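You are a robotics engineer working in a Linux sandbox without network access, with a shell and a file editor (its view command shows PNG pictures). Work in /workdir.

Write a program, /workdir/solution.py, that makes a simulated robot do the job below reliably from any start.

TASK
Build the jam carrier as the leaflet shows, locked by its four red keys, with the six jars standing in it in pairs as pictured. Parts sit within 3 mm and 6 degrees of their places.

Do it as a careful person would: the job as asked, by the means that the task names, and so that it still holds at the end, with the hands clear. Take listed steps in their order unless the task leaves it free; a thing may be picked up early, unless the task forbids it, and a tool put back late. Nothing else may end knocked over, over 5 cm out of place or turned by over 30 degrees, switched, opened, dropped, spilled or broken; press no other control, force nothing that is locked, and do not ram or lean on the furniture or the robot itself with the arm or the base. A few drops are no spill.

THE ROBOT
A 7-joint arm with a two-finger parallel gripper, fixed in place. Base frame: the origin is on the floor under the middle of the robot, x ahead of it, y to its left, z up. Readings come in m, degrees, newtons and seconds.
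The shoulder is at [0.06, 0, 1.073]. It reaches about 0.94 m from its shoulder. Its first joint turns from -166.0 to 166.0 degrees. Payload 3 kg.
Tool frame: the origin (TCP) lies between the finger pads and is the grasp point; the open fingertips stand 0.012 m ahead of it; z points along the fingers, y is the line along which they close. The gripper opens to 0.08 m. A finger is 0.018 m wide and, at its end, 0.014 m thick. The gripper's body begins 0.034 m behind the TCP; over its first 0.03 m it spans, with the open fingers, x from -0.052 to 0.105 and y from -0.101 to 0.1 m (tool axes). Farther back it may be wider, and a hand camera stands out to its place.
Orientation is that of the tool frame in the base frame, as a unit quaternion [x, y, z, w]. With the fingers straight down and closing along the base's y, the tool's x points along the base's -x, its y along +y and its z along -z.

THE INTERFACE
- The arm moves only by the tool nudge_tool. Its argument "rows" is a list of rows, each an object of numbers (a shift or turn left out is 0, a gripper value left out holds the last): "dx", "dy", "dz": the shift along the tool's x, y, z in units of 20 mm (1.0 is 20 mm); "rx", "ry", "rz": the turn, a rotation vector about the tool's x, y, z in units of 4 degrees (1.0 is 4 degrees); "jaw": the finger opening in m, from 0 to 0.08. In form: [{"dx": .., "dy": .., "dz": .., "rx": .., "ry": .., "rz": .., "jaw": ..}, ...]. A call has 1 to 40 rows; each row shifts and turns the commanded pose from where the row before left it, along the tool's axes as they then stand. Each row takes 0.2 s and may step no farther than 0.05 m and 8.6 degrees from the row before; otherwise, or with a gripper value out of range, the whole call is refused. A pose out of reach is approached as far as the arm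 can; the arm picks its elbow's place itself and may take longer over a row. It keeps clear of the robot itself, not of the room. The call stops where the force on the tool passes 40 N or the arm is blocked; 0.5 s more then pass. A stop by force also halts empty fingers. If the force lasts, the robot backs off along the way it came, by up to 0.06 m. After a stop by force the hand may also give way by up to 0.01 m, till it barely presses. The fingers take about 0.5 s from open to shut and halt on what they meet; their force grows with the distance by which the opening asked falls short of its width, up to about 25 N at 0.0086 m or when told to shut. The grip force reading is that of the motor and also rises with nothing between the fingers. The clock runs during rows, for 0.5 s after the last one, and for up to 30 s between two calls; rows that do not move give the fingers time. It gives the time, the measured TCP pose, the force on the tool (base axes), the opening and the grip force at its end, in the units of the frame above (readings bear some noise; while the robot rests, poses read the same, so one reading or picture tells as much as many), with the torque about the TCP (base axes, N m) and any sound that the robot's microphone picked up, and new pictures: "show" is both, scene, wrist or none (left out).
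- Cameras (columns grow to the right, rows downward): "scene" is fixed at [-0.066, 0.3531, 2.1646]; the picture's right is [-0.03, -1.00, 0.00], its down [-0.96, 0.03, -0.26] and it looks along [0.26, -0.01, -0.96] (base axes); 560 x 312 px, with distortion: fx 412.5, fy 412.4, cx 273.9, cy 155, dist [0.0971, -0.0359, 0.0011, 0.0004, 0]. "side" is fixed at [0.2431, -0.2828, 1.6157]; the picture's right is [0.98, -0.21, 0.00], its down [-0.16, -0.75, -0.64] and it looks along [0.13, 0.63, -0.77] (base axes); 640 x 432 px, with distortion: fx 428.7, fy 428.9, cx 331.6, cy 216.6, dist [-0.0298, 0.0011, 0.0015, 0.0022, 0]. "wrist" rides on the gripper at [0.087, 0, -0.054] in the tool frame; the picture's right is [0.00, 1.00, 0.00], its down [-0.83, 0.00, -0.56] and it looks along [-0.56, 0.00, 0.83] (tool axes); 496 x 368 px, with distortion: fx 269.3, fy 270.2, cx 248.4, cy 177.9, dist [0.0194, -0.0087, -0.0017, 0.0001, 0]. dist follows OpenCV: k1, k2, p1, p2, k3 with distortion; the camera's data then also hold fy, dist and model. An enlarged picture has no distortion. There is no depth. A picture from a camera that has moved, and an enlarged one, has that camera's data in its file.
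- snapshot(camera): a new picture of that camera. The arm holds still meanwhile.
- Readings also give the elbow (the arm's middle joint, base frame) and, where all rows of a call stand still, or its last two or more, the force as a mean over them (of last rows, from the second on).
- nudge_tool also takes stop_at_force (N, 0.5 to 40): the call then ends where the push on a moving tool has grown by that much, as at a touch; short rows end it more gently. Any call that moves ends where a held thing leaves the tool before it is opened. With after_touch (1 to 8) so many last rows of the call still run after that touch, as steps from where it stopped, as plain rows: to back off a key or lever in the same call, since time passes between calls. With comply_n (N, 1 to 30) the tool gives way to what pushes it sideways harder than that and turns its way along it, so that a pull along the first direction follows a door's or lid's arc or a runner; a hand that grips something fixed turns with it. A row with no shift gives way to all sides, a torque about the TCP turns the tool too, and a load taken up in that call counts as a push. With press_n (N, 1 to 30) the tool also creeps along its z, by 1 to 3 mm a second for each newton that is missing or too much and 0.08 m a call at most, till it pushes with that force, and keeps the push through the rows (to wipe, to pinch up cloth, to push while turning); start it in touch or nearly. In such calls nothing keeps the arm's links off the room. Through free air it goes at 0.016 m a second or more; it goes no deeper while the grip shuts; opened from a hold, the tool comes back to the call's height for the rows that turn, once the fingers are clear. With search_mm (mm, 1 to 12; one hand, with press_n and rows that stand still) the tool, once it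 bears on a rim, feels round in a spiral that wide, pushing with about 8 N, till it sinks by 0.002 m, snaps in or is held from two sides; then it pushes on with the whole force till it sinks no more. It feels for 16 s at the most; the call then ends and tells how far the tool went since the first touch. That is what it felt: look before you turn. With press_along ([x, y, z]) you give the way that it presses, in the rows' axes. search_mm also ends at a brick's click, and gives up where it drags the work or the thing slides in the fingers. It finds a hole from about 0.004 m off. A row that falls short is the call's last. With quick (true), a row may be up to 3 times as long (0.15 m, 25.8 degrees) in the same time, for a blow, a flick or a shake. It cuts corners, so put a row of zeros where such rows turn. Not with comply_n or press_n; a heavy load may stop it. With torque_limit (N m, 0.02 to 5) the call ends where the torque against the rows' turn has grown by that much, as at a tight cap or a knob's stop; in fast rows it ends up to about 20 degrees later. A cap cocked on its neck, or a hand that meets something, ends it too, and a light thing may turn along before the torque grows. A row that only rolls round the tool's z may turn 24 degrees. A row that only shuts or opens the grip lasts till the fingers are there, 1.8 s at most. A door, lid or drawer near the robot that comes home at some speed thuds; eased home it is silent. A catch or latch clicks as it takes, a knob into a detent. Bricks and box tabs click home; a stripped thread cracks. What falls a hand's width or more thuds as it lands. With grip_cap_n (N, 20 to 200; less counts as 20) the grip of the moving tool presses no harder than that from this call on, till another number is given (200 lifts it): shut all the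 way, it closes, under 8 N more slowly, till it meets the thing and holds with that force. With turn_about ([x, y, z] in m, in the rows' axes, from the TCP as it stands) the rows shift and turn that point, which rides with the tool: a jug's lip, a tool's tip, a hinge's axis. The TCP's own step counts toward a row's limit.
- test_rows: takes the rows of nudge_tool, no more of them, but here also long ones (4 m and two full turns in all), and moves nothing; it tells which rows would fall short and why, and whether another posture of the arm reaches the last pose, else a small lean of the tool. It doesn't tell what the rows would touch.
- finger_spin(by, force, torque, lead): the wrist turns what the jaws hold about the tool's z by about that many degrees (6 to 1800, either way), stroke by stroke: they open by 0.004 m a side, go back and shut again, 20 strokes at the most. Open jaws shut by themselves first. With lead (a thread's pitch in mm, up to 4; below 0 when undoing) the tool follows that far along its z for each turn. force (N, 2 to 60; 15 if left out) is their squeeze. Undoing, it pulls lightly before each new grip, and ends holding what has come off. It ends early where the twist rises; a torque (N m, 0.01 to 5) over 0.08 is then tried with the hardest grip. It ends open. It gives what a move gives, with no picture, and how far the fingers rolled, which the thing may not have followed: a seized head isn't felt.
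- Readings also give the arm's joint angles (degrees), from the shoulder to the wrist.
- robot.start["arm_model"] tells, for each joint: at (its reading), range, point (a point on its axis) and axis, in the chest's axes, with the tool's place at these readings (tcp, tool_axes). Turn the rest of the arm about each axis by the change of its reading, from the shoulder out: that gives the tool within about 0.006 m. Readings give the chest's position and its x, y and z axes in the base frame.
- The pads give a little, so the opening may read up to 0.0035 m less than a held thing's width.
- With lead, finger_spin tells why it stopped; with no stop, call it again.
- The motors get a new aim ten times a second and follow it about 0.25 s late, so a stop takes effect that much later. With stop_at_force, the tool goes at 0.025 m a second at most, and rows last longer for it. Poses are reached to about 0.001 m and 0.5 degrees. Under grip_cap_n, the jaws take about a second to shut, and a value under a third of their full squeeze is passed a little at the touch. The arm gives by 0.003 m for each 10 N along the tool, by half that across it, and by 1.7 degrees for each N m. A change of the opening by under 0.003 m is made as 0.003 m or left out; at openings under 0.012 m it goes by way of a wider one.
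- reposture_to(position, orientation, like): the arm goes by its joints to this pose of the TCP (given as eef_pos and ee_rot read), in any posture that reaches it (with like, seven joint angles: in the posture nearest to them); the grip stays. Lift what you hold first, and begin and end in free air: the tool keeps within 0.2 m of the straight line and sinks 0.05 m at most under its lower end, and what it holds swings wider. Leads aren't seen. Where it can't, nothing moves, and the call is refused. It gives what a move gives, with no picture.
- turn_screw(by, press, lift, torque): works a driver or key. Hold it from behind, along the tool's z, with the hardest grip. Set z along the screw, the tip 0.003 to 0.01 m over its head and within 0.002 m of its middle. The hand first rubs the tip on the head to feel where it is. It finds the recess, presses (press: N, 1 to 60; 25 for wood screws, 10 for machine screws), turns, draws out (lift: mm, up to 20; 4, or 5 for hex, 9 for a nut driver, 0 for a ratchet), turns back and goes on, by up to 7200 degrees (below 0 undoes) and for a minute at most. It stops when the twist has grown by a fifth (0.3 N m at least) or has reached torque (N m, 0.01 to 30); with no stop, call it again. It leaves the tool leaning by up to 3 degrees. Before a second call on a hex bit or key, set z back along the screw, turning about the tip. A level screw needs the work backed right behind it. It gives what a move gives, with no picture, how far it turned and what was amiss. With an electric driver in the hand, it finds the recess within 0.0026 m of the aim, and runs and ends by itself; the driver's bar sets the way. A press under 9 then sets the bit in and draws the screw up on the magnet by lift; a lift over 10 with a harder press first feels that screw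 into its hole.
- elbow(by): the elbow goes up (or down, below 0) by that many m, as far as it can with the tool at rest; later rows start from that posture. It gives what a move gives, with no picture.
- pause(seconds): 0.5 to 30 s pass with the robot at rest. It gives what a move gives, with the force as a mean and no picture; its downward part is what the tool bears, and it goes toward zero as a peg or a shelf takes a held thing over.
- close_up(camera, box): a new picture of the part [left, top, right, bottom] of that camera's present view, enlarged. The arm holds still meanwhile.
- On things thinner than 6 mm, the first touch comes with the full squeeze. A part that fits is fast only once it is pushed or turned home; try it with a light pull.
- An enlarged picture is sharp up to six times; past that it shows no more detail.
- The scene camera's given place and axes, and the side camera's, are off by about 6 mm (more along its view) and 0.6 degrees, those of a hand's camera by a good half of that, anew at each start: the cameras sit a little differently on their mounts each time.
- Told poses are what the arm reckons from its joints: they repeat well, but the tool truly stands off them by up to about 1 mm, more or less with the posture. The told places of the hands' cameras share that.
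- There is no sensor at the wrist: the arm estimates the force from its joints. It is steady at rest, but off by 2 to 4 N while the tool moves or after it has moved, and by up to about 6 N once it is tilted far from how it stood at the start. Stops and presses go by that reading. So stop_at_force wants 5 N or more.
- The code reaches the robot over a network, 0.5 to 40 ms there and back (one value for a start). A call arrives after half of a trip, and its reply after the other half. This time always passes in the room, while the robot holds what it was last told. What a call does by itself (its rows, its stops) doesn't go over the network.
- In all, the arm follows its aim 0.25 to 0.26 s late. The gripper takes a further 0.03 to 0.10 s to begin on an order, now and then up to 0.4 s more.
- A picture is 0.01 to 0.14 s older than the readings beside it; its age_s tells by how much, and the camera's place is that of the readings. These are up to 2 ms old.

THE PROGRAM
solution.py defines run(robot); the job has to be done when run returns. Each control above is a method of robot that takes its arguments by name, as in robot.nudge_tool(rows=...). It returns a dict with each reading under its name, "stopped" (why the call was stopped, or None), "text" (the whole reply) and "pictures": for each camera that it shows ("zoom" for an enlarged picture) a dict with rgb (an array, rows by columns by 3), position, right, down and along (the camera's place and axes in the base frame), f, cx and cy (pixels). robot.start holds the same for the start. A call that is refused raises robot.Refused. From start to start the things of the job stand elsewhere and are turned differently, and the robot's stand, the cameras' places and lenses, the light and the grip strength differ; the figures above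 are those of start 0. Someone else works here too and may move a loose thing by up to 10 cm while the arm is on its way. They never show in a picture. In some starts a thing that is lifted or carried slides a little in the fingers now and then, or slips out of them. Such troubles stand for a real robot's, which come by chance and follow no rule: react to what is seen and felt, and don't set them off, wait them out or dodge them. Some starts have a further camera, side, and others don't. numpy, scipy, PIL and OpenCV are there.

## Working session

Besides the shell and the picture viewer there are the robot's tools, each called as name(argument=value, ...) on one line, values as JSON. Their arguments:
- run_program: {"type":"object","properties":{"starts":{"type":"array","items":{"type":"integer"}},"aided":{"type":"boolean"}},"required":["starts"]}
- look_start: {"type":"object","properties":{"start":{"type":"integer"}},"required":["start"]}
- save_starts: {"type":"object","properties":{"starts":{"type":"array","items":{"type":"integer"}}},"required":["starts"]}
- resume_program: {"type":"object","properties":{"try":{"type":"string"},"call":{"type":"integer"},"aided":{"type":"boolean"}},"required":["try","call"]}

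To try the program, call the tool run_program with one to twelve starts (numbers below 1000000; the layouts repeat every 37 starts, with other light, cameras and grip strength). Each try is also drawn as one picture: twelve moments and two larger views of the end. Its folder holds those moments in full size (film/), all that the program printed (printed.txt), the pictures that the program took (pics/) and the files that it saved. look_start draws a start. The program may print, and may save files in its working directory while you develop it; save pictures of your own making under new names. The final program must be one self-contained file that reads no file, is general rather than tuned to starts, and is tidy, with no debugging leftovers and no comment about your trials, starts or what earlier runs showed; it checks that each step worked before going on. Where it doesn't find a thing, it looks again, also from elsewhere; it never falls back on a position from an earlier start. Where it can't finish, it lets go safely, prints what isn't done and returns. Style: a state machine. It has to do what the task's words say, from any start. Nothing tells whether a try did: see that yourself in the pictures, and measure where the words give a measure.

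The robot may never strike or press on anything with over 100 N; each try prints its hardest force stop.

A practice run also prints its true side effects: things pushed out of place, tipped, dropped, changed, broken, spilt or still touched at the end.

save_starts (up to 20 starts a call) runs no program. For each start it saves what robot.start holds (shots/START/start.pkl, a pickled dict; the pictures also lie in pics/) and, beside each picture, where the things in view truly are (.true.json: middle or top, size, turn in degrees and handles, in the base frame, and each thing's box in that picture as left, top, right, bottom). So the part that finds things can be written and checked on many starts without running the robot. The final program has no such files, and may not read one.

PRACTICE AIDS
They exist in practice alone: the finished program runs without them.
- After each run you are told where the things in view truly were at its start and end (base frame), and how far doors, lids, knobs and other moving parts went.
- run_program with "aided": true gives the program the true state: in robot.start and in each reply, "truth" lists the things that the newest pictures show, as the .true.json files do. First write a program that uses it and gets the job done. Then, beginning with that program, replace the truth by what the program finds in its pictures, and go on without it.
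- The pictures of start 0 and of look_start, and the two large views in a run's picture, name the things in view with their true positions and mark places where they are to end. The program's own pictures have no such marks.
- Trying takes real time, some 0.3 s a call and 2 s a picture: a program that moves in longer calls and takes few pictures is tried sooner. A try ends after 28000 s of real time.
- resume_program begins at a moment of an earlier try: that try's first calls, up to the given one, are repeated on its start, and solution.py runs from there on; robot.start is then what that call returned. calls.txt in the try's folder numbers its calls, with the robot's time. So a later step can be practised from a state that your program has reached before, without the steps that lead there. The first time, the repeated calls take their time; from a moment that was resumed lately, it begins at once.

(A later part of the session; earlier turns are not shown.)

```bash
cd /workdir && sed -n 1,310p src/f_job.py
```

```text
# ---------------------------------------------------------------- the job

PATIENCE = 8
AROUND = np.vstack([np.eye(3), -np.eye(3)])
SIDEWAYS = ((-40, -65, -15, -95, -125), (40, 65, 15, 95, 125))


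class Job:
    """The state machine. Each state is a method that returns the next state, or None at the end."""

    def __init__(self, robot):
        self.robot, self.arm = robot, Arm(robot)
        self.world = World(self.arm.kinematics.shoulder[2] - 333)
        self.planner = Planner(self.world, self.arm.kinematics)
        self.steps = leaflet_steps()
        self.may_drag = True
        self.move = self.held = self.last_look = None
        self.troubles, self.lost = [], []

    def run(self, state):
        while state:
            try:
                state = state()
            except Trouble as trouble:
                self.troubles.append(trouble)
                state = self.recover if len(self.troubles) < PATIENCE + 3 else self.give_up

    # ------------------------------------------------------------ moving

    @property
    def carried(self):
        return None if self.held is None else self.move.thing

    def go(self, *poses, **how):
        if not self.arm.move(*poses, **how):
            raise Trouble(f'the hand did not get through: {self.arm.stopped}')

    def travel(self, goal):
        arm = self.arm
        load = self.carried and (self.carried.shape, self.held)
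        route = self.planner.route(arm.aim, arm.joints, goal, max(arm.gap, arm.jaw), self.world.obstacles(self.carried), load)
        if route is None:
            raise Trouble('there is no clear way for the arm')
        if not arm.follow(*route):
            raise Trouble(f'the arm was stopped on its way: {arm.stopped}')

    def holding(self, T):
        """The tool's pose that brings the held part to a pose in the carrier."""
        return self.world.floor.pose @ T @ inv(self.held)

    def in_carrier(self):
        """The held part's pose in the carrier."""
        return inv(self.world.floor.pose) @ self.arm.tool @ self.held

    def put(self, T, up=0.0, **how):
        self.go(self.holding(shifted(T, up * Z)), **how)

    def push(self, T, speed=15):
        """Moves the held part toward a pose in the carrier until it is there or meets something."""
        self.arm.move(self.holding(T), speed=speed, feel=8, free=False)
        self.check_grip()

    def wiggle(self, start, end, swings, strokes):
        """Feeds the held part slowly from one pose to another while swinging it, so that it finds a narrow opening."""
        swings = itertools.cycle([sense * swing for swing in swings for sense in (1, -1)])
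        self.put(start, speed=25, free=False)
        poses = [shifted(between(start, end, (k + 1) / (strokes + 1)), next(swings)) for k in range(strokes)] + [end]
        self.go(*map(self.holding, poses), speed=6.5, free=False)

    def check_grip(self):
        if self.arm.gap < self.move.width / 2:
            raise Trouble(f'the {self.move.thing.kind.name} is not in the fingers')

    # ------------------------------------------------------------ looking

    def outward(self, azimuth, reach):
        return np.r_[self.arm.kinematics.shoulder[:2], self.world.table] + reach * level(azimuth)

    def look_at(self, target, distance, turns, elevations=(56, 68), points=None, thing=None):
        """A picture of a place, from the direction that shows the thing best; turn 0 looks away from the robot."""
        ahead = heading(target - self.arm.kinematics.shoulder)
        tool = self.planner.view(target, distance, [ahead + turn for turn in turns], elevations, thing)
        if tool is None:
            return []
        self.travel(tool)
        if not self.carried and self.arm.gap < 75:
            self.arm.open(80)
        return [self.arm.picture(points)]

    def look_round(self, target, distance, **how):
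        return [picture for turns in SIDEWAYS for picture in self.look_at(target, distance, turns, **how)]

    def look_over_table(self, distance=530, turn=0):
        """Pictures of the whole table, and the middle of what they show."""
        scene = self.robot.start['pictures']['scene']
        eye, along = np.array(scene['position']) * 1000, np.array(scene['along'])
        ahead = heading(eye + along * (self.world.table - eye[2]) / along[2] - self.arm.kinematics.shoulder)
        return self.outward(ahead, 600), [picture for side, reach in ((44, 580), (22, 720), (0, 560), (-22, 720), (-44, 580))
                                          for picture in self.look_at(self.outward(ahead + side, reach), distance, (turn,), (70,))]

    def sight(self, thing, pictures, loose):
        """Fits a thing that stands still, taking it to be within `loose` of where it is thought to be."""
        turn = 0.01 if thing.sight is LID else min(np.degrees(loose / thing.shape.radius), 2 * loose)
        return Fit(thing.sight, thing.pose, pictures, (loose, loose, 0.8, 0.3, 0.3, turn), thing.level_frame,
                   self.world.bodies(thing), thing.kind.colour)

    def see_carrier(self, pictures, slack):
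        """Finds where the carrier stands now; the slack is along it and across it."""
        world = self.world
        parts = [t for t in world.built() if t.kind not in JARS + [HANDLE_BAR, RED_KEY]]
        guess = shift(*world.floor.pose[:2, 3], world.table) @ spin(Z, heading(world.floor.pose[:3, 0]))
        fit = Fit(Group([(t.shape, t.seat) for t in parts]), guess, pictures, (*slack, 0.7, 0.1, 0.1, slack[1] / 2),
                  guess, world.bodies(*parts))
        if fit.support < 0.3:
            raise Trouble('the carrier is not where it was', world.floor)
        world.place_carrier(fit.pose)

    def see_held(self, picture):
        """Finds how the part sits in the fingers, where it can shift and pivot."""
        thing, tool = self.move.thing, self.arm.tool
        fits = []
        for shifts, pivot in ((1, 1), (5, 6), (12, 20)):
            if not fits or fits[-1].support < 0.65:
                fits.append(Fit(thing.sight, tool @ self.held, [picture], (shifts, 0.2, shifts, 0.2, pivot, 0.2), tool,
                                self.world.bodies(thing), None if thing.kind in JARS else thing.kind.colour))
        fit = max(fits, key=lambda f: f.support - 0.1 * fits.index(f))
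        if fit.support < 0.3:
            raise Trouble(f'the {thing.kind.name} is not to be seen in the fingers')
        self.held, thing.pose = inv(tool) @ fit.pose, fit.pose

    def observe(self, *places, slack=(1.5, 1.5)):
        """Measures the held part and the carrier in one picture that shows the part and these points of the carrier."""
        self.check_grip()
        part = apply(self.in_carrier(), self.move.thing.shape.corners)
        picture = self.arm.picture(apply(self.world.floor.pose, np.vstack([part, *places])))
        self.see_held(picture)
        self.see_carrier([picture], slack)
        return picture

    def expect(self, T, within, points=None):
        """Checks that the held part, or these points of it, have got to a pose in the carrier."""
        points = self.move.thing.shape.corners if points is None else points
        if np.linalg.norm(apply(self.in_carrier(), points) - apply(T, points), axis=1).max() > within:
            raise Trouble(f'the {self.move.thing.kind.name} does not go in')

    def watch(self, pictures):
        """Checks that the loose things in view are where they were."""
        for thing in self.planner.movable():
            seen = np.concatenate([[]] + [picture.coloured(thing.sight, thing.pose, thing.kind.colour, self.world.bodies(thing))
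                                          for picture in pictures])
            if len(seen) > 25 and seen.mean() < 0.25:
                raise Trouble(f'the {thing.kind.name} is not where it was', thing)

    def study(self, thing):
        """Finds from close by how a thing stands or lies."""
        world, middle, size = self.world, thing.middle, thing.shape.radius
        block = world.of(KEY_BLOCK)[0].pose
        for x in BLOCK_HOLES if thing.kind is RED_KEY and world.outline is None else ():
            if np.linalg.norm((apply(block, (x, 0, 0)) - middle)[:2]) < 14:
                thing.pose = block @ shift(x, 0, 4)
                return
        pictures = self.look_round(middle, 230 + size, elevations=(48, 58, 70), points=middle + (size + 10) * AROUND, thing=thing)
        T = recognise(thing.kind, pictures, world.known(thing), np.r_[middle[:2], world.table], 25, fallen=True) if pictures else None
        if T is not None:
            thing.pose = T

    # ------------------------------------------------------------ states: finding and fetching

    def survey(self):
        """Looks over the table, calibrates the hand camera and finds everything."""
        world, arm = self.world, self.arm
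        world.things.clear()
        again = len(self.troubles)
        middle, pictures = self.look_over_table(530 - 25 * (again % 3), 25 * ((again + 1) % 3 - 1))
        arm.grey = table_grey(pictures)
        for picture in pictures:
            picture.grey, picture.camera = arm.grey, picture.tool @ CAMERA
        floor = recognise(CARRIER_FLOOR, pictures, [], middle, 650)
        if floor is None:
            raise Trouble('the floor is not to be seen')
        for turn, elevation in ((-70, 66), (0, 60), (70, 66)):
            pictures += self.look_at(floor[:3, 3], 400, (turn, 0.7 * turn), (elevation, 76))
        arm.mount, floor = calibrate(pictures, floor)
        world.table = middle[2] = floor[2, 3]
        for picture in pictures:
            picture.camera = picture.tool @ arm.mount
        world.add(CARRIER_FLOOR, floor)
        for kind in KINDS:
            while len(world.of(kind)) < kind.count:
                behind = self.outward(heading(middle - arm.kinematics.shoulder), 870)
                T = recognise(kind, pictures, world.known(), *((behind, 300) if kind is STANDING_LEAFLET else (middle, 650)))
                if T is None:
                    raise Trouble(f'the {kind.name} is not to be seen')
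                world.add(kind, T)
        for key in world.of(RED_KEY):
            self.study(key)
        world.outline = ConvexHull(np.vstack([t.corners[:, :2] for t in world.things])).equations
        self.troubles.clear()
        return self.choose

    def choose(self):
        if len(self.troubles) >= PATIENCE:
            return self.give_up
        if not self.steps:
            return self.inspect
        kind = self.steps[0].kind
        self.move = self.planner.next_move(self.steps[0], self.may_drag)
        if self.move is None:
            self.lost += [t for t in self.world.of(kind) if t.seat is None]
            raise Trouble(f'no way is found to bring the {kind.name} to its place')
        self.move.thing.pose = self.move.thing.pose @ self.move.turn
        return self.locate

    def locate(self):
        """Comes down over the thing, looking twice on the way."""
        arm, move, thing = self.arm, self.move, self.move.thing
        arm.jaw = move.width + JAW_ROOM
        self.travel(shifted(thing.pose @ move.hold, HOVER * Z))
        self.watch([arm.picture()])
        pictures = []
        for height, loose in ((35, 5), (25, 1.5)):
            pictures.append(arm.picture(np.vstack([thing.corners + d for d in 2 * loose * AROUND])))
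            fit = self.sight(thing, pictures, loose)
            if fit.support < 0.35:
                raise Trouble(f'the {thing.kind.name} is not where it was', thing)
            thing.pose = fit.pose
            self.go(shifted(thing.pose @ move.hold, height * Z), speed=4 * height)
        return self.grip

    def grip(self):
        arm, move, thing = self.arm, self.move, self.move.thing
        goal = thing.pose @ move.hold
        if thing.corners[:, 2].max() < self.world.table + 12:
            arm.move(shifted(goal, -4 * Z), speed=15, feel=6, free=False)
            self.go(shifted(arm.tool, 0.5 * Z), free=False)
        else:
            arm.move(goal, speed=25, feel=10)
        if apart(arm.tool, goal)[0] > 3.5:
            raise Trouble(f'the fingers met something on their way to the {thing.kind.name}', thing)
        arm.open(0)
        if abs(arm.gap - move.width + 1) > 2.5 + 0.05 * move.width:
            raise Trouble(f'the fingers have not got the {thing.kind.name}', thing)
        off = six_of(inv(arm.tool) @ thing.pose @ move.hold) * (1, 0, 1, 0, 1, 0)
        self.held = motion(off) @ inv(move.hold)
        return getattr(self, move.method) if move.method in ('drag', 'push_bar') else self.lift

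    def lift(self):
        self.go(shifted(self.arm.aim, 30 * Z), speed=50)
        self.go(shifted(self.arm.aim, (HOVER - 30) * Z))
        self.check_grip()
        return self.carry

    def carry(self):
        move = self.move
        self.see_held(self.arm.picture(apply(self.arm.tool @ self.held, move.thing.shape.corners)))
        entry = move.entry if move.step is None else self.world.floor.pose @ move.entry
        if self.world.obstacles(move.thing).clearance(entry @ inv(self.held), move.width) < -1.5:
            raise Trouble(f'the {move.thing.kind.name} has slid too far in the fingers')
        self.travel(shifted(entry @ (move.step.askew if move.step else UPRIGHT) @ inv(self.held), HOVER * Z))
        return getattr(self, move.method)

    # ------------------------------------------------------------ states: placing

    def drag(self):
        """Slides the floor over the table to the site."""
        world = self.world
        to_hand = inv(world.floor.pose) @ self.arm.aim
        self.go(*[T @ to_hand for T in self.planner.drag_path(self.move.entry)[1:]], speed=50)
        self.may_drag = False
        return self.release

    def set_down(self):
        arm = self.arm
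        self.see_held(arm.picture(apply(arm.tool @ self.held, self.move.thing.shape.corners)))
        tool = self.move.entry @ inv(self.held)
        self.go(shifted(tool, 12 * Z), speed=80)
        arm.move(shifted(tool, -0.5 * Z), speed=12, feel=8, free=False)
        return self.release

    def slot_in(self):
        """Stands a plate in a slot of its rack."""
        move, rack, floor = self.move, self.world.of(RACK_OF_SIDES)[0], self.world.floor
        place = inv(floor.pose) @ move.entry
        for up in (60, 24):
            self.put(place, up, speed=2 * up)
            self.see_held(self.arm.picture())
        across = rack.pose[:3, 1] @ floor.pose[:3, :3]
        self.wiggle(shifted(place, 15 * Z), shifted(place, 9.5 * Z), [1.2 * across, 2.4 * across], 10)
        self.push(place)
        self.see_held(self.arm.picture())
        self.expect(place, 5)
        return self.release

    def slide_on(self):
        """Stands an end on the table before the tenon, takes it anew as it stands, and slides it home."""
        arm, move, floor = self.arm, self.move, self.world.floor
        outward = unit(move.entry[:3, 3] - move.seat[:3, 3])
        near = apply(move.seat, END.corners[END.corners[:, 2] < 30]), apply(move.entry, END.corners)
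        self.observe(*near)
        self.put(move.entry, 5, speed=100)
        self.put(move.entry, -1, speed=10, free=False)
        arm.open(move.width + 5)
        self.go(arm.tool)
        arm.open(0)
        standing = self.in_carrier()
        self.held = inv(arm.tool) @ floor.pose @ shift(*standing[:2, 3]) @ spin(Z, heading(standing[:3, 0]))
        height = arm.tool[2, 3] - 0.3
```

```bash
cd /workdir && sed -n 310,600p src/f_job.py
```

```text
        def slide(out, **how):
            now = self.in_carrier()
            goal = shift(*(move.seat[:3, 3] + out * outward)) @ spin(Z, heading(move.seat[:3, 0]) - heading(now[:3, 0]))
            tool = floor.pose @ goal @ shift(*-now[:2, 3]) @ inv(floor.pose) @ arm.tool
            arm.move(shifted(tool, (height - tool[2, 3]) * Z), free=False, speed=20, **how)

        self.observe(*near)
        slide(40)
        for out in (24, -4):
            slide(out, feel=8)
            self.observe(*near, slack=(5, 1.5))
            self.expect(shifted(move.seat, max(out, 0) * outward), 3.5, [(-24, 0, 18), (24, 0, 18)])
        return self.release

    def drop_key(self):
        """Slides a key down the end's face into the tenon; pushing it against that face also closes the joint."""
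        seat = self.move.seat
        outward = unit(seat[:3, 3] * (1, 1, 0))
        hole = apply(seat, box(-20, 20, -28, 28, 10, 20).corners)
        tipped = pose(None, seat[:3, 3]) @ spin(np.cross(Z, outward), 2) @ pose(seat[:3, :3])
        for up in (45, 27):
            self.put(shifted(tipped, 4 * outward), up, speed=2 * up)
            self.observe(hole, slack=(0.3, 1.5))
        flush = shifted(tipped, -3 * outward)
        self.put(flush, 22.5, speed=12, free=False)
        self.wiggle(shifted(flush, 21 * Z), shifted(flush, 16.5 * Z - 1.5 * outward), [1.2 * Y], 6)
        self.push(shifted(seat, 4 * Z - 4.5 * outward))
        self.expect(shifted(seat, 4 * Z - 4.5 * outward), 3)
        return self.release

    def lower_in(self, narrows, within=2.5):
        """Lowers the held part to its entry, wiggling it through each narrow: the height, and the ways to swing."""
        move = self.move
        seat = apply(move.seat, move.thing.shape.corners)
        self.observe(seat)
        self.put(move.seat, narrows[0][0] + 12, speed=70)
        self.observe(seat)
        for height, swings in narrows:
            self.wiggle(shifted(move.seat, (height + 1) * Z), shifted(move.seat, (height - 4.5) * Z), swings, 4 + 2 * len(swings))
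        self.push(move.entry)
        self.observe(seat)
        self.expect(move.entry, within)
        return self.release

    def hang_side(self):
        self.observe(apply(self.move.seat, SIDE.corners))
        self.put(self.move.seat, 55, speed=100)
        return self.lower_in([(23, [1.2 * X, 1.1 * Y])])

    def set_divider(self):
        return self.lower_in([(6, [1.1 * Y])])

    def cross_divider(self):
        return self.lower_in([(46, [1.3 * Y]), (18, [1.1 * X])])

    def stand_jar(self):
        seat = self.move.seat
        cell = apply(seat, box(-45, 45, -45, 45, 0, 46).corners)
        self.observe(cell)
        self.put(seat, 56, speed=80)
        self.observe(cell)
        self.push(seat, speed=25)
        self.expect(seat, 4)
        return self.release

    def thread_bar(self):
        """Feeds the bar through the first end until it lies balanced there."""
        move = self.move
        hole = apply(move.seat, box(-8, 8, -25, 25, -15, 31).corners)
        for up in (25, 0):
            self.put(move.entry, up, speed=80)
            self.observe(hole)
        self.wiggle(move.seat @ shift(-134), move.seat @ shift(-125), [1.5 * Z], 10)
        self.push(move.seat @ shift(-110))
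        self.observe(hole, slack=(4, 1.5))
        self.expect(move.seat @ shift(-110), 5)
        self.push(move.seat @ shift(2), speed=25)
        self.expect(move.seat @ shift(2), 4)
        return self.release

    def push_bar(self):
        """Feeds the bar on through the second end; the last strokes to and fro leave both ends upright."""
        seat = self.move.seat
        self.put(seat @ shift(-90), speed=15, free=False)
        self.put(seat @ shift(-46), speed=25, free=False)
        self.observe(apply(seat, box(85, 105, -25, 25, -15, 31).corners))
        self.wiggle(seat @ shift(-39), seat @ shift(-30), [1.5 * Z], 10)
        self.push(seat @ shift(3.5))
        self.expect(seat @ shift(3.5), 4)
        for x in (-2, 1.2, 0):
            self.put(seat @ shift(x), speed=10, free=False)
        return self.release

    def pin_bar(self):
        """Sets a key into the bar's hole and draws the bar to the middle with it."""
        seat, bar = self.move.seat, self.world.of(HANDLE_BAR)[0]
        hole = apply(seat, box(-22, 22, -25, 25, 4, 35).corners)
        goal = shifted(seat, 4 * unit(seat[:3, 3] * (1, 1, 0)))
        for up in (48, 28):
            self.put(goal, up, speed=2 * up)
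            picture = self.observe(hole, slack=(0.3, 1))
            fit = Fit(BAR, bar.pose, [picture], (3, 0.5, 0.4, 0.3, 0.1, 0.2), None, self.world.bodies(bar), HANDLE_BAR.colour)
            bar.pose, bar.seat = fit.pose, inv(self.world.floor.pose) @ fit.pose
            goal = pose(seat[:3, :3], min(apply(bar.seat, [(-108.5, 0, -4), (108.5, 0, -4)]),
                                          key=lambda point: np.linalg.norm(point - seat[:3, 3])))
        self.wiggle(shifted(goal, 21 * Z), shifted(goal, 14.5 * Z), [1.2 * Y, 1.3 * X], 12)
        self.push(shifted(goal, 11 * Z))
        self.expect(shifted(goal, 11 * Z), 3)
        self.push(shifted(seat, 3 * Z))
        self.expect(shifted(seat, 3 * Z), 2.5)
        return self.release

    # ------------------------------------------------------------ states: checking and mending

    def let_go(self, room=5):
        arm, thing = self.arm, self.move.thing
        thing.pose = arm.tool @ self.held
        if thing is self.world.floor:
            self.world.place_carrier(thing.pose)
        self.held = None
        arm.open(self.move.width + room)

    def release(self):
        arm = self.arm
        self.let_go(5 if self.move.step else 10)
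        self.go(shifted(arm.aim, 25 * Z), speed=40)
        self.last_look = arm.picture(np.vstack([self.move.thing.corners + 20 * d for d in AROUND]))
        self.go(shifted(arm.aim, (HOVER - 25) * Z - arm.aim[:3, 2] * (8, 8, 0)))
        return self.verify

    def verify(self):
        """Looks whether the thing has stayed where it was put."""
        world, move, thing = self.world, self.move, self.move.thing
        if move.step is None and thing is not world.floor:
            thing.pose = move.entry
            fit = self.sight(thing, [self.last_look], 3)
            if fit.support < 0.35:
                raise Trouble(f'the {thing.kind.name} has not stayed where it was put', thing)
            thing.pose = fit.pose
            return self.choose
        self.may_drag = False
        if move.step:
            thing.pose = world.floor.pose @ move.seat
        pictures = self.look_round(thing.middle, 300, thing=thing)
        self.see_carrier(pictures + [self.last_look], (6, 3))
        if move.step:
            thing.seat = None
            fit = self.measure(thing, move.seat, pictures + [self.last_look])
            thing.pose = fit.pose
            if not self.seated(thing, move.seat, fit, move.step.within):
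                raise Trouble(f'the {thing.kind.name} is not in its place', thing if fit.support < 0.35 else None)
            self.count_in(thing, move)
        self.watch(pictures)
        return self.choose

    def count_in(self, thing, move):
        """Notes that a step is done."""
        floor = self.world.floor
        thing.seat = inv(floor.pose) @ thing.pose if thing.kind is HANDLE_BAR else move.seat
        self.world.place_carrier(floor.pose)
        self.steps.remove(move.step)
        self.troubles.clear()

    def measure(self, thing, seat, pictures):
        """Fits a part at or above its seat."""
        fits = []
        for up, loose in ((0, 1.5), (0, 5), (15, 7)):
            if not fits or fits[-1].support < 0.55:
                turn = min(np.degrees(loose / thing.shape.radius), 1.5 * loose)
                fits.append(Fit(thing.kind.sight, self.world.floor.pose @ shifted(seat, up * Z), pictures,
                                (loose, loose, loose, turn, turn, 0.01 if thing.kind in JARS else turn), None,
                                self.world.bodies(thing), thing.kind.colour))
        return max(fits, key=lambda f: f.support - 0.1 * fits.index(f))

    def seated(self, thing, seat, fit, within):
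        middle = shift(*thing.shape.middle)
        off = six_of(inv(self.world.floor.pose @ seat @ middle) @ fit.pose @ middle)
        return fit.support > 0.35 and np.hypot(*off[:2]) < within and -5 < off[2] < 3 and np.linalg.norm(off[3:]) < 2 * within

    def inspect(self):
        """Looks at the finished carrier from both sides and tells what is amiss."""
        world = self.world
        middle = apply(world.floor.pose, (0, 0, 80))
        ahead = heading(middle - self.arm.kinematics.shoulder)
        pictures = []
        for side in (-125, -55, 55, 125):
            turn = heading(world.floor.pose[:3, 0]) + side - ahead
            pictures += self.look_at(middle, 340, (turn, turn - 15, turn + 15), (50, 62, 74, 86))
        self.see_carrier(pictures, (4, 3))
        for thing in world.built():
            fit = self.measure(thing, thing.seat, pictures)
            if fit.seen > 30 and not self.seated(thing, thing.seat, fit, 5):
                print(f'The {thing.kind.name} does not look as if it is in its place.')
        return None

    def back_off(self):
        """Draws the hand out of where it is, with the part if it still has it."""
        arm, move = self.arm, self.move
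        if self.carried and arm.gap < move.width / 2:
            self.lost.append(self.carried)
            self.let_go()
        elif self.carried and move.method in ('drag', 'push_bar'):
            self.let_go()
        elif self.carried and move.step:
            back = (move.entry[:3, 3] - move.seat[:3, 3]) * (1, 1, 0)
            way = (move.entry[:3, 3] - self.in_carrier()[:3, 3]) @ unit(back)
            if 0 < way < np.linalg.norm(back) + 10 and arm.tool[2, 3] < self.holding(move.entry)[2, 3] + 10:
                arm.move(shifted(arm.tool, way * self.world.floor.pose[:3, :3] @ unit(back)), speed=25, free=False)
        elif not self.carried and move and arm.jaw == 0:
            arm.open(max(arm.gap + 6, move.width + JAW_ROOM))
        rise = np.clip(self.world.table + 230 - arm.tool[2, 3], 30, HOVER)
        arm.move(shifted(arm.tool, 25 * Z), speed=30, free=False)
        arm.move(shifted(arm.tool, (rise - 25) * Z - arm.tool[:3, 2] * (8, 8, 0)), speed=100)

    def recover(self):
        if self.troubles[-1].lost:
            self.lost.append(self.troubles[-1].lost)
        self.back_off()
        return self.resume

    def resume(self):
        """Takes up the job again where it can; a part that keeps giving trouble is put down to be taken anew."""
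        if self.world.outline is None:
            return self.survey
        if self.carried and (len(self.troubles) % 3 == 0 or len(self.troubles) >= PATIENCE):
            return self.put_away
        return self.search if self.lost else self.carry if self.carried else self.choose

    def put_away(self):
        move = self.planner.park(self.carried, [Hold(0, inv(self.held), self.move.width)])
        if move is None:
            raise Trouble(f'there is no place to put the {self.carried.kind.name} down')
        self.move = move
        return self.carry

    def search(self):
        """Looks for a thing that has been moved or has fallen: first near where it was, then all over the table."""
        world, move, thing = self.world, self.move, self.lost[0]
        place = np.r_[thing.middle[:2], world.table]
        distance = 400 - 45 * (len(self.troubles) % 3)
        pictures = self.look_round(place, distance, elevations=(58, 72)) + self.look_at(place, distance, (0, 30, -30), (80,))
        self.lost = [t for t in self.lost if t is not thing]
        if move and move.step in self.steps and move.thing is thing:
            fit = self.measure(thing, move.seat, pictures)
            if fit.support > 0.55 and fit.seen > 20 and self.seated(thing, move.seat, fit, move.step.within):
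                thing.pose = fit.pose
                self.count_in(thing, move)
                return self.resume
        T = recognise(thing.kind, pictures, world.known(thing), place, 200, fallen=True) if pictures else None
        if T is None:
            middle, more = self.look_over_table()
            T = recognise(thing.kind, pictures + more, world.known(thing), middle, 650, fallen=True)
        if T is None:
            raise Trouble(f'the {thing.kind.name} is not to be found', thing)
        if thing is world.floor:
            world.place_carrier(min((T @ turn for turn in BOTH_WAYS), key=lambda found: apart(found, thing.pose)[1]))
        else:
            thing.pose, thing.seat = T, None
            self.study(thing)
        self.watch(pictures)
        return self.resume

    def give_up(self):
        """Sets down what is in the hand, lifts the hand and tells what is left to do."""
        arm = self.arm
        if self.carried:
            arm.move(shifted(arm.tool, (self.world.table - arm.tool[2, 3]) * Z), speed=25, feel=8, free=False)
            self.let_go(10)
        self.back_off()
        print(f'Stopped because {self.troubles[-1]}. Not done:', ', '.join(step.kind.name for step in self.steps) or 'the last look')
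        return None


def run(robot):
    job = Job(robot)
    job.run(job.survey)
```

```bash
cd /workdir && cat src/c_arm.py exp/devtail.py tools/plantest.py
```

```text
# ---------------------------------------------------------------- the arm

DOWN = pose(np.diag([-1.0, 1.0, -1.0]))
CAMERA = shift(86.7, 0, -53.8) @ spin(Y, -34.2) @ spin(Z, 90)


class Trouble(Exception):
    """A step has not gone as it should; `lost` is a thing that has to be found again."""

    def __init__(self, message, lost=None):
        super().__init__(message)
        self.lost = lost


class Kinematics:
    def __init__(self, start):
        model = start['arm_model']
        chest = pose(np.array(start['chest axes']).T, np.array(start['chest position']) * 1000)
        self.at, self.range = np.array(model['at']), np.array(model['range'])
        self.points = apply(chest, np.array(model['point']) * 1000)
        self.axes = unit(np.array(model['axis']) @ chest[:3, :3].T)
        self.tool = chest @ pose(Rotation.from_matrix(np.array(model['tool_axes']).T).as_matrix(), np.array(model['tcp']) * 1000)
        self.shoulder = self.points[0]

    def forward(self, q):
        """For rows of joint angles: the tool's poses, and the points and axes of the joints."""
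        turns = Rotation.from_rotvec((np.radians(q - self.at)[..., None] * self.axes).reshape(-1, 3))
        links = np.tile(np.eye(4), (len(q), 7, 1, 1))
        links[..., :3, :3] = turns.as_matrix().reshape(len(q), 7, 3, 3)
        links[..., :3, 3] = self.points - (links[..., :3, :3] @ self.points[..., None])[..., 0]
        for k in range(1, 7):
            links[:, k] = links[:, k - 1] @ links[:, k]
        points = (links[..., :3, :3] @ self.points[..., None])[..., 0] + links[..., :3, 3]
        return links[:, 6] @ self.tool, points, (links[..., :3, :3] @ self.axes[..., None])[..., 0]

    def solve(self, poses):
        """Joint angles for some tool poses, and the degrees each has to spare (below 0: out of reach).

        The elbow stays up unless a joint comes near its limit.
        """
        poses = np.array(poses)
        q, spare = self.settle(poses, self._guess(poses, 0.0))
        for swivel in (30.0, -30.0, 55.0, -55.0):
            tight = np.flatnonzero((spare < 12) & (q[:, 3] > 42))
            if len(tight):
                other, more = self.settle(poses[tight], self._guess(poses[tight], swivel))
                more -= abs(swivel) / 20
                better = more > spare[tight]
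                q[tight[better]], spare[tight[better]] = other[better], more[better]
        return q, spare

    def _guess(self, poses, swivel):
        wrist = poses[:, :3, 3] - 200 * poses[:, :3, 2] - self.shoulder
        q = np.tile([0.0, 15, swivel, 110, 0, 55, 0], (len(poses), 1))
        q[:, 0] = heading(wrist.T) - swivel
        twist = self.forward(q)[0][:, :3, :3].transpose(0, 2, 1) @ poses[:, :3, :3]
        roll = np.degrees(np.arctan2(twist[:, 1, 0] - twist[:, 0, 1], twist[:, 0, 0] + twist[:, 1, 1]))
        q[:, 6] = roll * np.sign(self.axes[6] @ self.tool[:3, 2])
        return q

    def settle(self, poses, q):
        """Like solve, but from given joint angles and keeping the elbow's swivel."""
        poses, q = np.array(poses), np.array(q, float)
        swivel, middle = q[:, 2].copy(), self.range[6].mean()
        for _ in range(24):
            tool, points, axes = self.forward(q)
            turn = Rotation.from_matrix(poses[:, :3, :3] @ tool[:, :3, :3].transpose(0, 2, 1)).as_rotvec()
            error = np.c_[(poses - tool)[:, :3, 3] / 300, turn, np.radians(swivel - q[:, 2])]
            J = np.concatenate([np.cross(axes, tool[:, None, :3, 3] - points) / 300, axes,
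                                np.broadcast_to(np.eye(7)[2][:, None], (len(q), 7, 1))], 2)
            step = np.degrees(np.linalg.solve(J @ J.transpose(0, 2, 1) + 1e-3 * np.eye(7), J @ error[..., None])[..., 0])
            q += step * np.minimum(1, 25 / np.abs(step).max(1, keepdims=True).clip(1e-9))
            q[:, 3] = q[:, 3].clip(28, 179)
        q[:, 4], q[:, 6] = wrap(q[:, 4]), middle + wrap(q[:, 6] - middle)
        spare = np.minimum(q - self.range[:, 0], self.range[:, 1] - q).min(1)
        spare = np.minimum(spare, q[:, 3] - 30)
        return q, np.where(np.abs(error[:, :6]).max(1) < 0.003, spare, -99.0)


@functools.lru_cache
def hand_blocks(gap):
    """The hand as boxes: their frames in the tool's frame, and their half sizes."""
    def block(x0, x1, y0, y1, z0, z1):
        return shift((x0 + x1) / 2, (y0 + y1) / 2, (z0 + z1) / 2), np.array([x1 - x0, y1 - y0, z1 - z0]) / 2

    blocks = [block(-21, 21, -102, 102, -50, -34), block(-30, 30, -102, 102, -102, -50),
              block(-52, -28, -19, 19, -87, -45), block(-45, 45, -45, 45, -240, -102), block(-35, 35, -95, 0, -175, -110),
              block(-12, 12, 0, 102, -118, -102), (CAMERA @ shift(0, 0, -6), np.array([14.0, 14.0, 16.0])),
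              (shift(56, 0, -79) @ spin(Y, -22), np.array([38.0, 8.0, 8.0]))]
    for turn in (spin(Z, 0), spin(Z, 180)):
        for x, y0, y1, z0, z1 in ((9, 0, 14, -7, 12), (10.5, 6, 21, -16, -7), (10.5, 11, 27, -34, -16)):
            frame, half = block(-x, x, gap / 2 + y0, gap / 2 + y1, z0, z1)
            blocks.append((turn @ frame, half))
    return np.array([frame for frame, _ in blocks]), np.array([half for _, half in blocks])


def box_distance(points, half):
    d = np.abs(points) - half
    return np.linalg.norm(d.clip(0), axis=-1) + d.max(-1).clip(None, 0)


class Obstacles:
    """The table and the things on it, to be kept clear of."""
    FAR = 30.0

    def __init__(self, bodies, table):
        self.table = table
        points = np.vstack([np.empty((0, 3))] + [apply(T, shape.cloud) for shape, T in bodies])
        self.points = points[points[:, 2] > table + 4].astype(np.float32)

    def clearance(self, tool, gap, load=None):
        """How near the hand, and a load given as shape and pose in the hand, comes to anything."""
        frames, halves = hand_blocks(round(gap))
        if load is not None:
            shape, within = load
            frames = np.vstack([frames, [within @ shift(*shape.middle)]])
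            halves = np.vstack([halves, (shape.high - shape.low) / 2])
        frames = tool @ frames
        extents = (np.abs(frames[:, :3, :3]) @ halves[..., None])[..., 0]
        lows, highs = frames[:, :3, 3] - extents, frames[:, :3, 3] + extents
        least = min(self.FAR, lows[:, 2].min() - self.table)
        points = self._within(self.points, lows.min(0) - least, highs.max(0) + least) if least > 0 else []
        for frame, half, low, high in zip(frames, halves, lows, highs) if len(points) else ():
            near = self._within(points, low - max(least, 0), high + max(least, 0))
            if len(near):
                least = min(least, box_distance(apply(inv(frame), near), half).min())
        return least

    def arm_clearance(self, joints):
        """How near the wrist and the forearm come to anything."""
        balls = np.linspace(joints[5], joints[3], 6)[:4]
        near = self._within(self.points, balls.min(0) - 100, balls.max(0) + 100)
        least = np.linalg.norm(near[::3, None] - balls, axis=2).min() if len(near) else np.inf
        return min(least, balls[:, 2].min() - self.table) - 70

    @staticmethod
    def _within(points, low, high):
        for k in (2, 0, 1):
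            points = points[(points[:, k] > low[k]) & (points[:, k] < high[k])]
        return points


class Arm:
    """Moves the tool through poses and takes pictures."""

    def __init__(self, robot):
        self.robot = robot
        self.kinematics = Kinematics(robot.start)
        self.mount, self.grey = CAMERA, (0.0, 0.0)
        self._read(robot.start)
        self.aim, self.drift, self.jaw = self.tool, 0.5, self.gap

    def _read(self, reply):
        self.tool = pose(Rotation.from_quat(reply['ee_rot']).as_matrix(), np.array(reply['eef_pos']) * 1000)
        self.joints, self.gap = np.array(reply['joint angles']), reply['finger_gap'] * 1000
        self.force, self.stopped = np.array(reply['wrist_force']), reply['stopped']
        return reply

    def _row(self, step):
        row = dict(zip(('dx', 'dy', 'dz', 'rx', 'ry', 'rz'), (six_of(step) / (20, 20, 20, 4, 4, 4)).tolist()))
        return dict(row, jaw=float(np.clip(self.jaw, 0, 80)) / 1000)

    def move(self, *poses, speed=200.0, feel=None, free=True):
        """Goes straight from pose to pose; tells whether it got to the end.

        With `feel` it stops at a push of so many newtons. `free` says that nothing should bear on the tool.
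        """
        path = [self.aim]
        for goal in poses:
            start = path[-1]
            distance, angle = apart(start, goal)
            count = int(max(distance / speed, angle / min(38.0, 0.5 * speed + 3)) * 5) + 1
            path += [between(start, goal, (k + 1) / count) for k in range(count)]
        options = {} if feel is None else dict(stop_at_force=float(feel))
        for first in range(0, len(path) - 1, 40):
            part = path[first:first + 41]
            self._read(self.robot.nudge_tool(rows=[self._row(inv(a) @ b) for a, b in zip(part, part[1:])], **options))
            self.aim = part[-1]
            distance, angle = apart(self.aim, self.tool)
            if self.stopped or distance > 12 or angle > 5:
                self.aim, self.drift = self.tool, 0.5
                return False
        if free and poses:
            trust = 1.0 if apart(self.aim, self.tool)[0] > 2.5 else self.drift ** 2 / (self.drift ** 2 + 0.3 ** 2)
            self.aim = between(self.aim, self.tool, trust)
            self.drift = 0.3 if trust == 1.0 else max(self.drift * np.sqrt(1 - trust), 0.13)
        return True

    def follow(self, ascent, sweep, descent):
        """Goes along a route. Its middle part is given by joint angles, which are kept to where the posture matters."""
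        across = list(self.kinematics.forward(sweep[1:])[0])
        change = np.abs(sweep[-1] - sweep[0])
        if change[2] < 25 and np.abs(sweep[:, 4]).max() < 75:
            return self.move(*ascent, *across[-1::-2][::-1], *descent)
        stops = np.linspace(0, len(across), int(np.max(change / (35, 35, 40, 50, 80, 70, 130))) + 2).round().astype(int)
        if not self.move(*ascent):
            return False
        done = 0
        for stop in stops[1:]:
            if self._repose(across[stop - 1], sweep[stop]):
                done = stop
            if self.stopped:
                return False
        return self.move(*across[done:], *descent)

    def _repose(self, T, joints):
        """Goes to a pose by the joints; tells whether the robot has taken that order."""
        try:
            self._read(self.robot.reposture_to(position=(T[:3, 3] / 1000).tolist(), like=joints.tolist(),
                                               orientation=Rotation.from_matrix(T[:3, :3]).as_quat().tolist()))
        except self.robot.Refused:
            return False
        self.aim, self.drift = self.tool, 0.5
        return True

    def open(self, gap):
        self.jaw = gap
        self._read(self.robot.nudge_tool(rows=[self._row(np.eye(4))]))

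    def picture(self, points=None, most=5.0):
        """A picture from the hand camera, enlarged as far as it still shows these points."""
        whole = self.robot.start['pictures']['wrist']
        size = np.array(whole['rgb'].shape[1::-1])
        data = None
        if points is not None:
            seen = apply(inv(self.tool @ self.mount), points)
            pixels = np.clip(seen[:, :2] / seen[:, 2:].clip(1) * whole['f'] + (whole['cx'], whole['cy']), 0, size)
            share = max(np.max((np.ptp(pixels, axis=0) + 16) / size), 1 / most)
            if share < 0.8:
                corner = np.clip((pixels.min(0) + pixels.max(0) - share * size) / 2, 0, size - share * size)
                window = np.r_[corner, corner + share * size].tolist()
                data = self.robot.close_up(camera='wrist', box=window)['pictures']['zoom']
        if data is None:
            data = self.robot.snapshot(camera='wrist')['pictures']['wrist']
        return Picture(data, self.tool, self.mount, fingers(self.tool, self.gap), self.grey)


# ================================================================ development only
import resource, pickle, base64, sys, time, traceback, zlib
from PIL import Image as _Image
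np.set_printoptions(precision=1, suppress=True, linewidth=220)
_LOG = []
_D = dict(calls=0, pics=0, last=None, clock=0)
def log(*a):
    with open('log.txt', 'a') as f: f.write(' '.join(' '.join(str(x) for x in a).split(' ') if a[0] == 'PRINT' else ' '.join(str(x) for x in a).split()).replace('[ ', '[').replace(' ]', ']') + '\n')
_print = print
def print(*a):
    log('PRINT', *a); _print(*a)
class _Robot:
    def __init__(s, r): s.r = r; s.start = r.start; s.Refused = r.Refused
    def __getattr__(s, n):
        f = getattr(s.r, n)
        def g(**k):
            _D['calls'] += 1
            try: r = f(**k)
            except s.Refused as e: log('   REFUSED', n, str(e)[:300], k.get('like')); raise
            r = r; _D['last'] = r; _D['clock'] = r.get('clock') or _D['clock']
            if r.get('stopped'): log('   STOP', n, r['stopped'], '|', r['text'][:300].replace('\n', ' '))
            snd = [l for l in r['text'].split('\n') if 'sound' in l.lower() or 'hear' in l.lower()]
            if snd: log('   SOUND', snd)
            return r
        return g
_NAMES = {id(v): k for k, v in list(globals().items()) if isinstance(v, Shape)}
_pic = Arm.picture
def _picture(self, *a, **k):
    p = _pic(self, *a, **k); _D['pics'] += 1; p.n = _D['pics']; p.drawn = []
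    pickle.dump(dict(rgb=p.rgb.clip(0, 255).round().astype(np.uint8), f=p.f, c=p.c, tool=p.tool, camera=p.camera, gap=self.gap, grey=self.grey, truth=_D['last'].get('truth')), open('p%03d.pkl' % p.n, 'wb'))
    return p
Arm.picture = _picture
_fit = Fit.__init__
def _fit_init(self, shape, guess, pictures, slack, *a, **k):
    _fit(self, shape, guess, pictures, slack, *a, **k)
    who = sys._getframe(1).f_code.co_name
    if who not in ('best', 'calibrate'):
        log('   fit', who, _NAMES.get(id(shape), 'group'), [getattr(p, 'n', 0) for p in pictures], 'six', self.six, 'sup %.2f n %d' % (self.support, self.seen))
        with open('fits.pkl', 'ab') as f:
            pickle.dump(dict(who=who, shape=_NAMES.get(id(shape)) or [(_NAMES[id(s)], T) for s, T in shape.bodies], guess=guess, pose=self.pose, slack=slack, frame=self.frame, colour=self.colour,
                             pics=[getattr(p, 'n', 0) for p in pictures], others=[(_NAMES[id(s)], T) for s, T in self.others]), f)
Fit.__init__ = _fit_init
_mv = Arm.move
def _move(self, *poses, **k):
    ok = _mv(self, *poses, **k)
    if poses and (not ok or not k.get('free', True) or k.get('feel')):
        d = (self.tool[:3, 3] - poses[-1][:3, 3]); job = _D['job']
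        R = job.world.floor.pose[:3, :3] if job.world.floor else np.eye(3)
        extra = ''
        if job.held is not None and job.move.step: extra = 'part-seat %s' % six_of(shift(*-job.move.seat[:3,3]) @ job.in_carrier() @ inv(pose(job.move.seat[:3,:3])))
        log('   move', sys._getframe(1).f_code.co_name, ok, 'err', d @ R, 'ang %.2f' % apart(self.tool, poses[-1])[1], 'F', self.force @ R, 'gap %.1f' % self.gap, extra)
    return ok
Arm.move = _move
_seated = Job.seated
def _seated2(self, thing, seat, fit, within):
    ok = _seated(self, thing, seat, fit, within)
    M = shift(*apply(seat, thing.shape.middle))
    log('   RESULT', thing.kind.name, ok, six_of(inv(M) @ inv(self.world.floor.pose) @ fit.pose @ inv(seat) @ M), 'sup %.2f n %d' % (fit.support, fit.seen))
    return ok
Job.seated = _seated2
_tinit = Trouble.__init__
def _tinit2(self, m, lost=None): _tinit(self, m, lost); log('   TROUBLE', m[:150], 'call', _D['calls'], 'pic', _D['pics'])
Trouble.__init__ = _tinit2
_expect = Job.expect
def _expect2(self, T, within, points=None):
    P = self.move.thing.shape.corners if points is None else points
    log('   expect %.1f of %.1f' % (np.linalg.norm(apply(self.in_carrier(), P) - apply(T, P), axis=1).max(), within), six_of(shift(*-T[:3,3]) @ self.in_carrier() @ inv(pose(T[:3,:3])))); return _expect(self, T, within, points)
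_rec = recognise
def recognise(kind, pictures, known, middle, radius, fallen=False):
    T = _rec(kind, pictures, known, middle, radius, fallen)
    if fallen:
        log('   FOUND', kind.name, [p.n for p in pictures], None if T is None else (apply(T, kind.shape.middle), 'up', T[2, :3].round(2)))
        with open('recs.pkl', 'ab') as f: pickle.dump(dict(kind=kind.name, pics=[p.n for p in pictures], known=[(_NAMES[id(s)], P, c) for s, P, c in known], middle=middle, radius=radius, T=T), f)
    return T
Job.expect = _expect2
def _dump(job):
    kinds = {v.name: v for v in list(globals().values()) + JARS if isinstance(v, Kind)}
    w = job.world
    return dict(table=w.table, outline=w.outline, things=[(t.kind.name, t.pose, t.seat) for t in w.things], mount=job.arm.mount, grey=job.arm.grey, aim=job.arm.aim, jaw=job.arm.jaw,
                left=[job._all.index(s) for s in job.steps], may_drag=job.may_drag, calls=_D['calls'], pics=_D['pics'], start={k: v for k, v in _D['start'].items() if k in ('arm_model', 'chest axes', 'chest position')},
                cams={n: {k: (v if k != 'rgb' else v.shape) for k, v in c.items()} for n, c in _D['start']['pictures'].items()})
def _load(robot, d):
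    kinds = {v.name: v for v in list(globals().values()) + JARS if isinstance(v, Kind)}
    robot.start = dict(robot.start, **d['start'])
    robot.start['pictures'] = {n: dict(c, rgb=np.zeros(c['rgb'], np.uint8)) for n, c in d['cams'].items()}
    job = Job(robot); w = job.world; w.table, w.outline = d['table'], d['outline']
    for n, T, seat in d['things']:
        t = Thing(kinds[n], T); t.seat = seat; w.things.append(t)
    w.floor = w.of(CARRIER_FLOOR)[0]
    job.arm.mount, job.arm.grey, job.arm.aim, job.arm.jaw, job.may_drag = d['mount'], d['grey'], d['aim'], d['jaw'], d['may_drag']
    job._all = list(job.steps); job.steps = [job._all[k] for k in d['left']]
    _D['calls'], _D['pics'] = d['calls'], d['pics']
    return job
def _wrap(name):
    f = getattr(Job, name)
    def g(self):
        if name == 'choose':
            pickle.dump(_dump(self), open('state_%04d.pkl' % _D['calls'], 'wb'))
            if STOP_LEFT is not None and len(self.steps) <= STOP_LEFT: log('dev stop'); return None
        t = time.process_time(); m = self.move
        log('==', name, (m.thing.kind.name if m and name != 'choose' else 'left %d' % len(self.steps)), 'call', _D['calls'], 't', _D['clock'], 'cpu %.0f' % t, 'mb', resource.getrusage(0).ru_maxrss >> 10, 'q', self.arm.joints.round())
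        return f(self)
    g.__name__ = name
    setattr(Job, name, g)
for _n in STATES:
    if hasattr(Job, _n): _wrap(_n)
def run(robot):
    robot = _Robot(robot)
    try:
        if RESUME:
            job = _load(robot, pickle.loads(zlib.decompress(base64.b64decode(RESUME)))); first = job.choose
        else:
            job = Job(robot); job._all = list(job.steps); first = job.survey
        _D['job'] = job; _D['start'] = robot.start
        job.run(first)
    except Exception:
        print(traceback.format_exc()[-1200:])
    pickle.dump(_dump(job), open('state_end.pkl', 'wb'))
    _print('steps left', len(job.steps), 'troubles', open('log.txt').read().count('TROUBLE'))
import sys; sys.path.insert(0,'/workdir/tools')
from dev import *
ims=[]; verbose=len(sys.argv)>2
for s in eval(sys.argv[1]):
    world=world7(s); K=Kinematics(load(f'/workdir/shots/{s}/start.pkl')); P=Planner(world,K); steps=leaflet_steps(); drag=True; line=f'{s}: '; t0=time.time()
    tool=shift(*world.floor.pose[:3,3]*(0.8,0.8,0)+1100*Z)@spin(Z,heading(world.floor.pose[:3,3]))@DOWN; extra=[]
    for n in range(40):
        if not steps: break
        t=time.time(); m=P.next_move(steps[0],drag)
        if m is not None and m.method=='push_bar': m.thing.seat=m.seat; m.thing.pose=world.floor.pose@m.seat; steps.pop(0); continue
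        if m is None: line+=f' FAIL({steps[0].kind.name})'; steps.pop(0); continue
        th=m.thing; pick=th.pose@m.turn@m.hold; entry=m.entry if m.step is None else world.floor.pose@m.entry; place=entry@m.hold
        r1=P.route(tool,K.solve([tool])[0][0],shifted(pick,HOVER*Z),m.width+JAW_ROOM,world.obstacles())
        r2=[1] if m.method in('drag','push_bar') else P.route(shifted(pick,HOVER*Z),K.solve([shifted(pick,HOVER*Z)])[0][0],shifted(entry@(m.step.askew if m.step else UPRIGHT)@m.hold,HOVER*Z),m.width,world.obstacles(th),(th.shape,inv(m.hold)))
        h=m.hold; lean=np.degrees(np.arccos(np.clip(-h[2,2],-1,1)))
        if m.step is None: line+=f' [{m.method} {th.kind.name} {lean:.0f}]'
        elif lean>1 and m.method not in('drop_key','cross_divider') or verbose: line+=f' {th.kind.name}@{lean:.0f}'
        else: line+='.'
        if r1 is None: line+='!R1'
        if r2 is None: line+='!R2'
        if verbose: print(m.method,th.kind.name,np.round(six_of(inv(DOWN)@pose(h[:3,:3]))[3:]),np.round(h[:3,3]),'t %.1f'%(time.time()-t),np.round(K.solve([pick,place])[1]),'clear %.1f'%world.obstacles(th).clearance(place,m.width+5))
        if m.method=='drag': world.place_carrier(m.entry); drag=False
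        elif m.step is None: th.pose=m.entry; extra.append((th.shape,th.pose))
        else: th.seat=m.seat; th.pose=world.floor.pose@m.seat; steps.pop(0); drag=False
        tool=shifted(th.pose@m.hold,HOVER*Z)
    print(line,'t %.0f'%(time.time()-t0),flush=True)
    w=world7(s); ims.append(plot(w,extra+[(FLOOR,world.floor.pose)]))
mont(ims,'/workdir/pics/m.png',4,labels=[str(s) for s in eval(sys.argv[1])])
```

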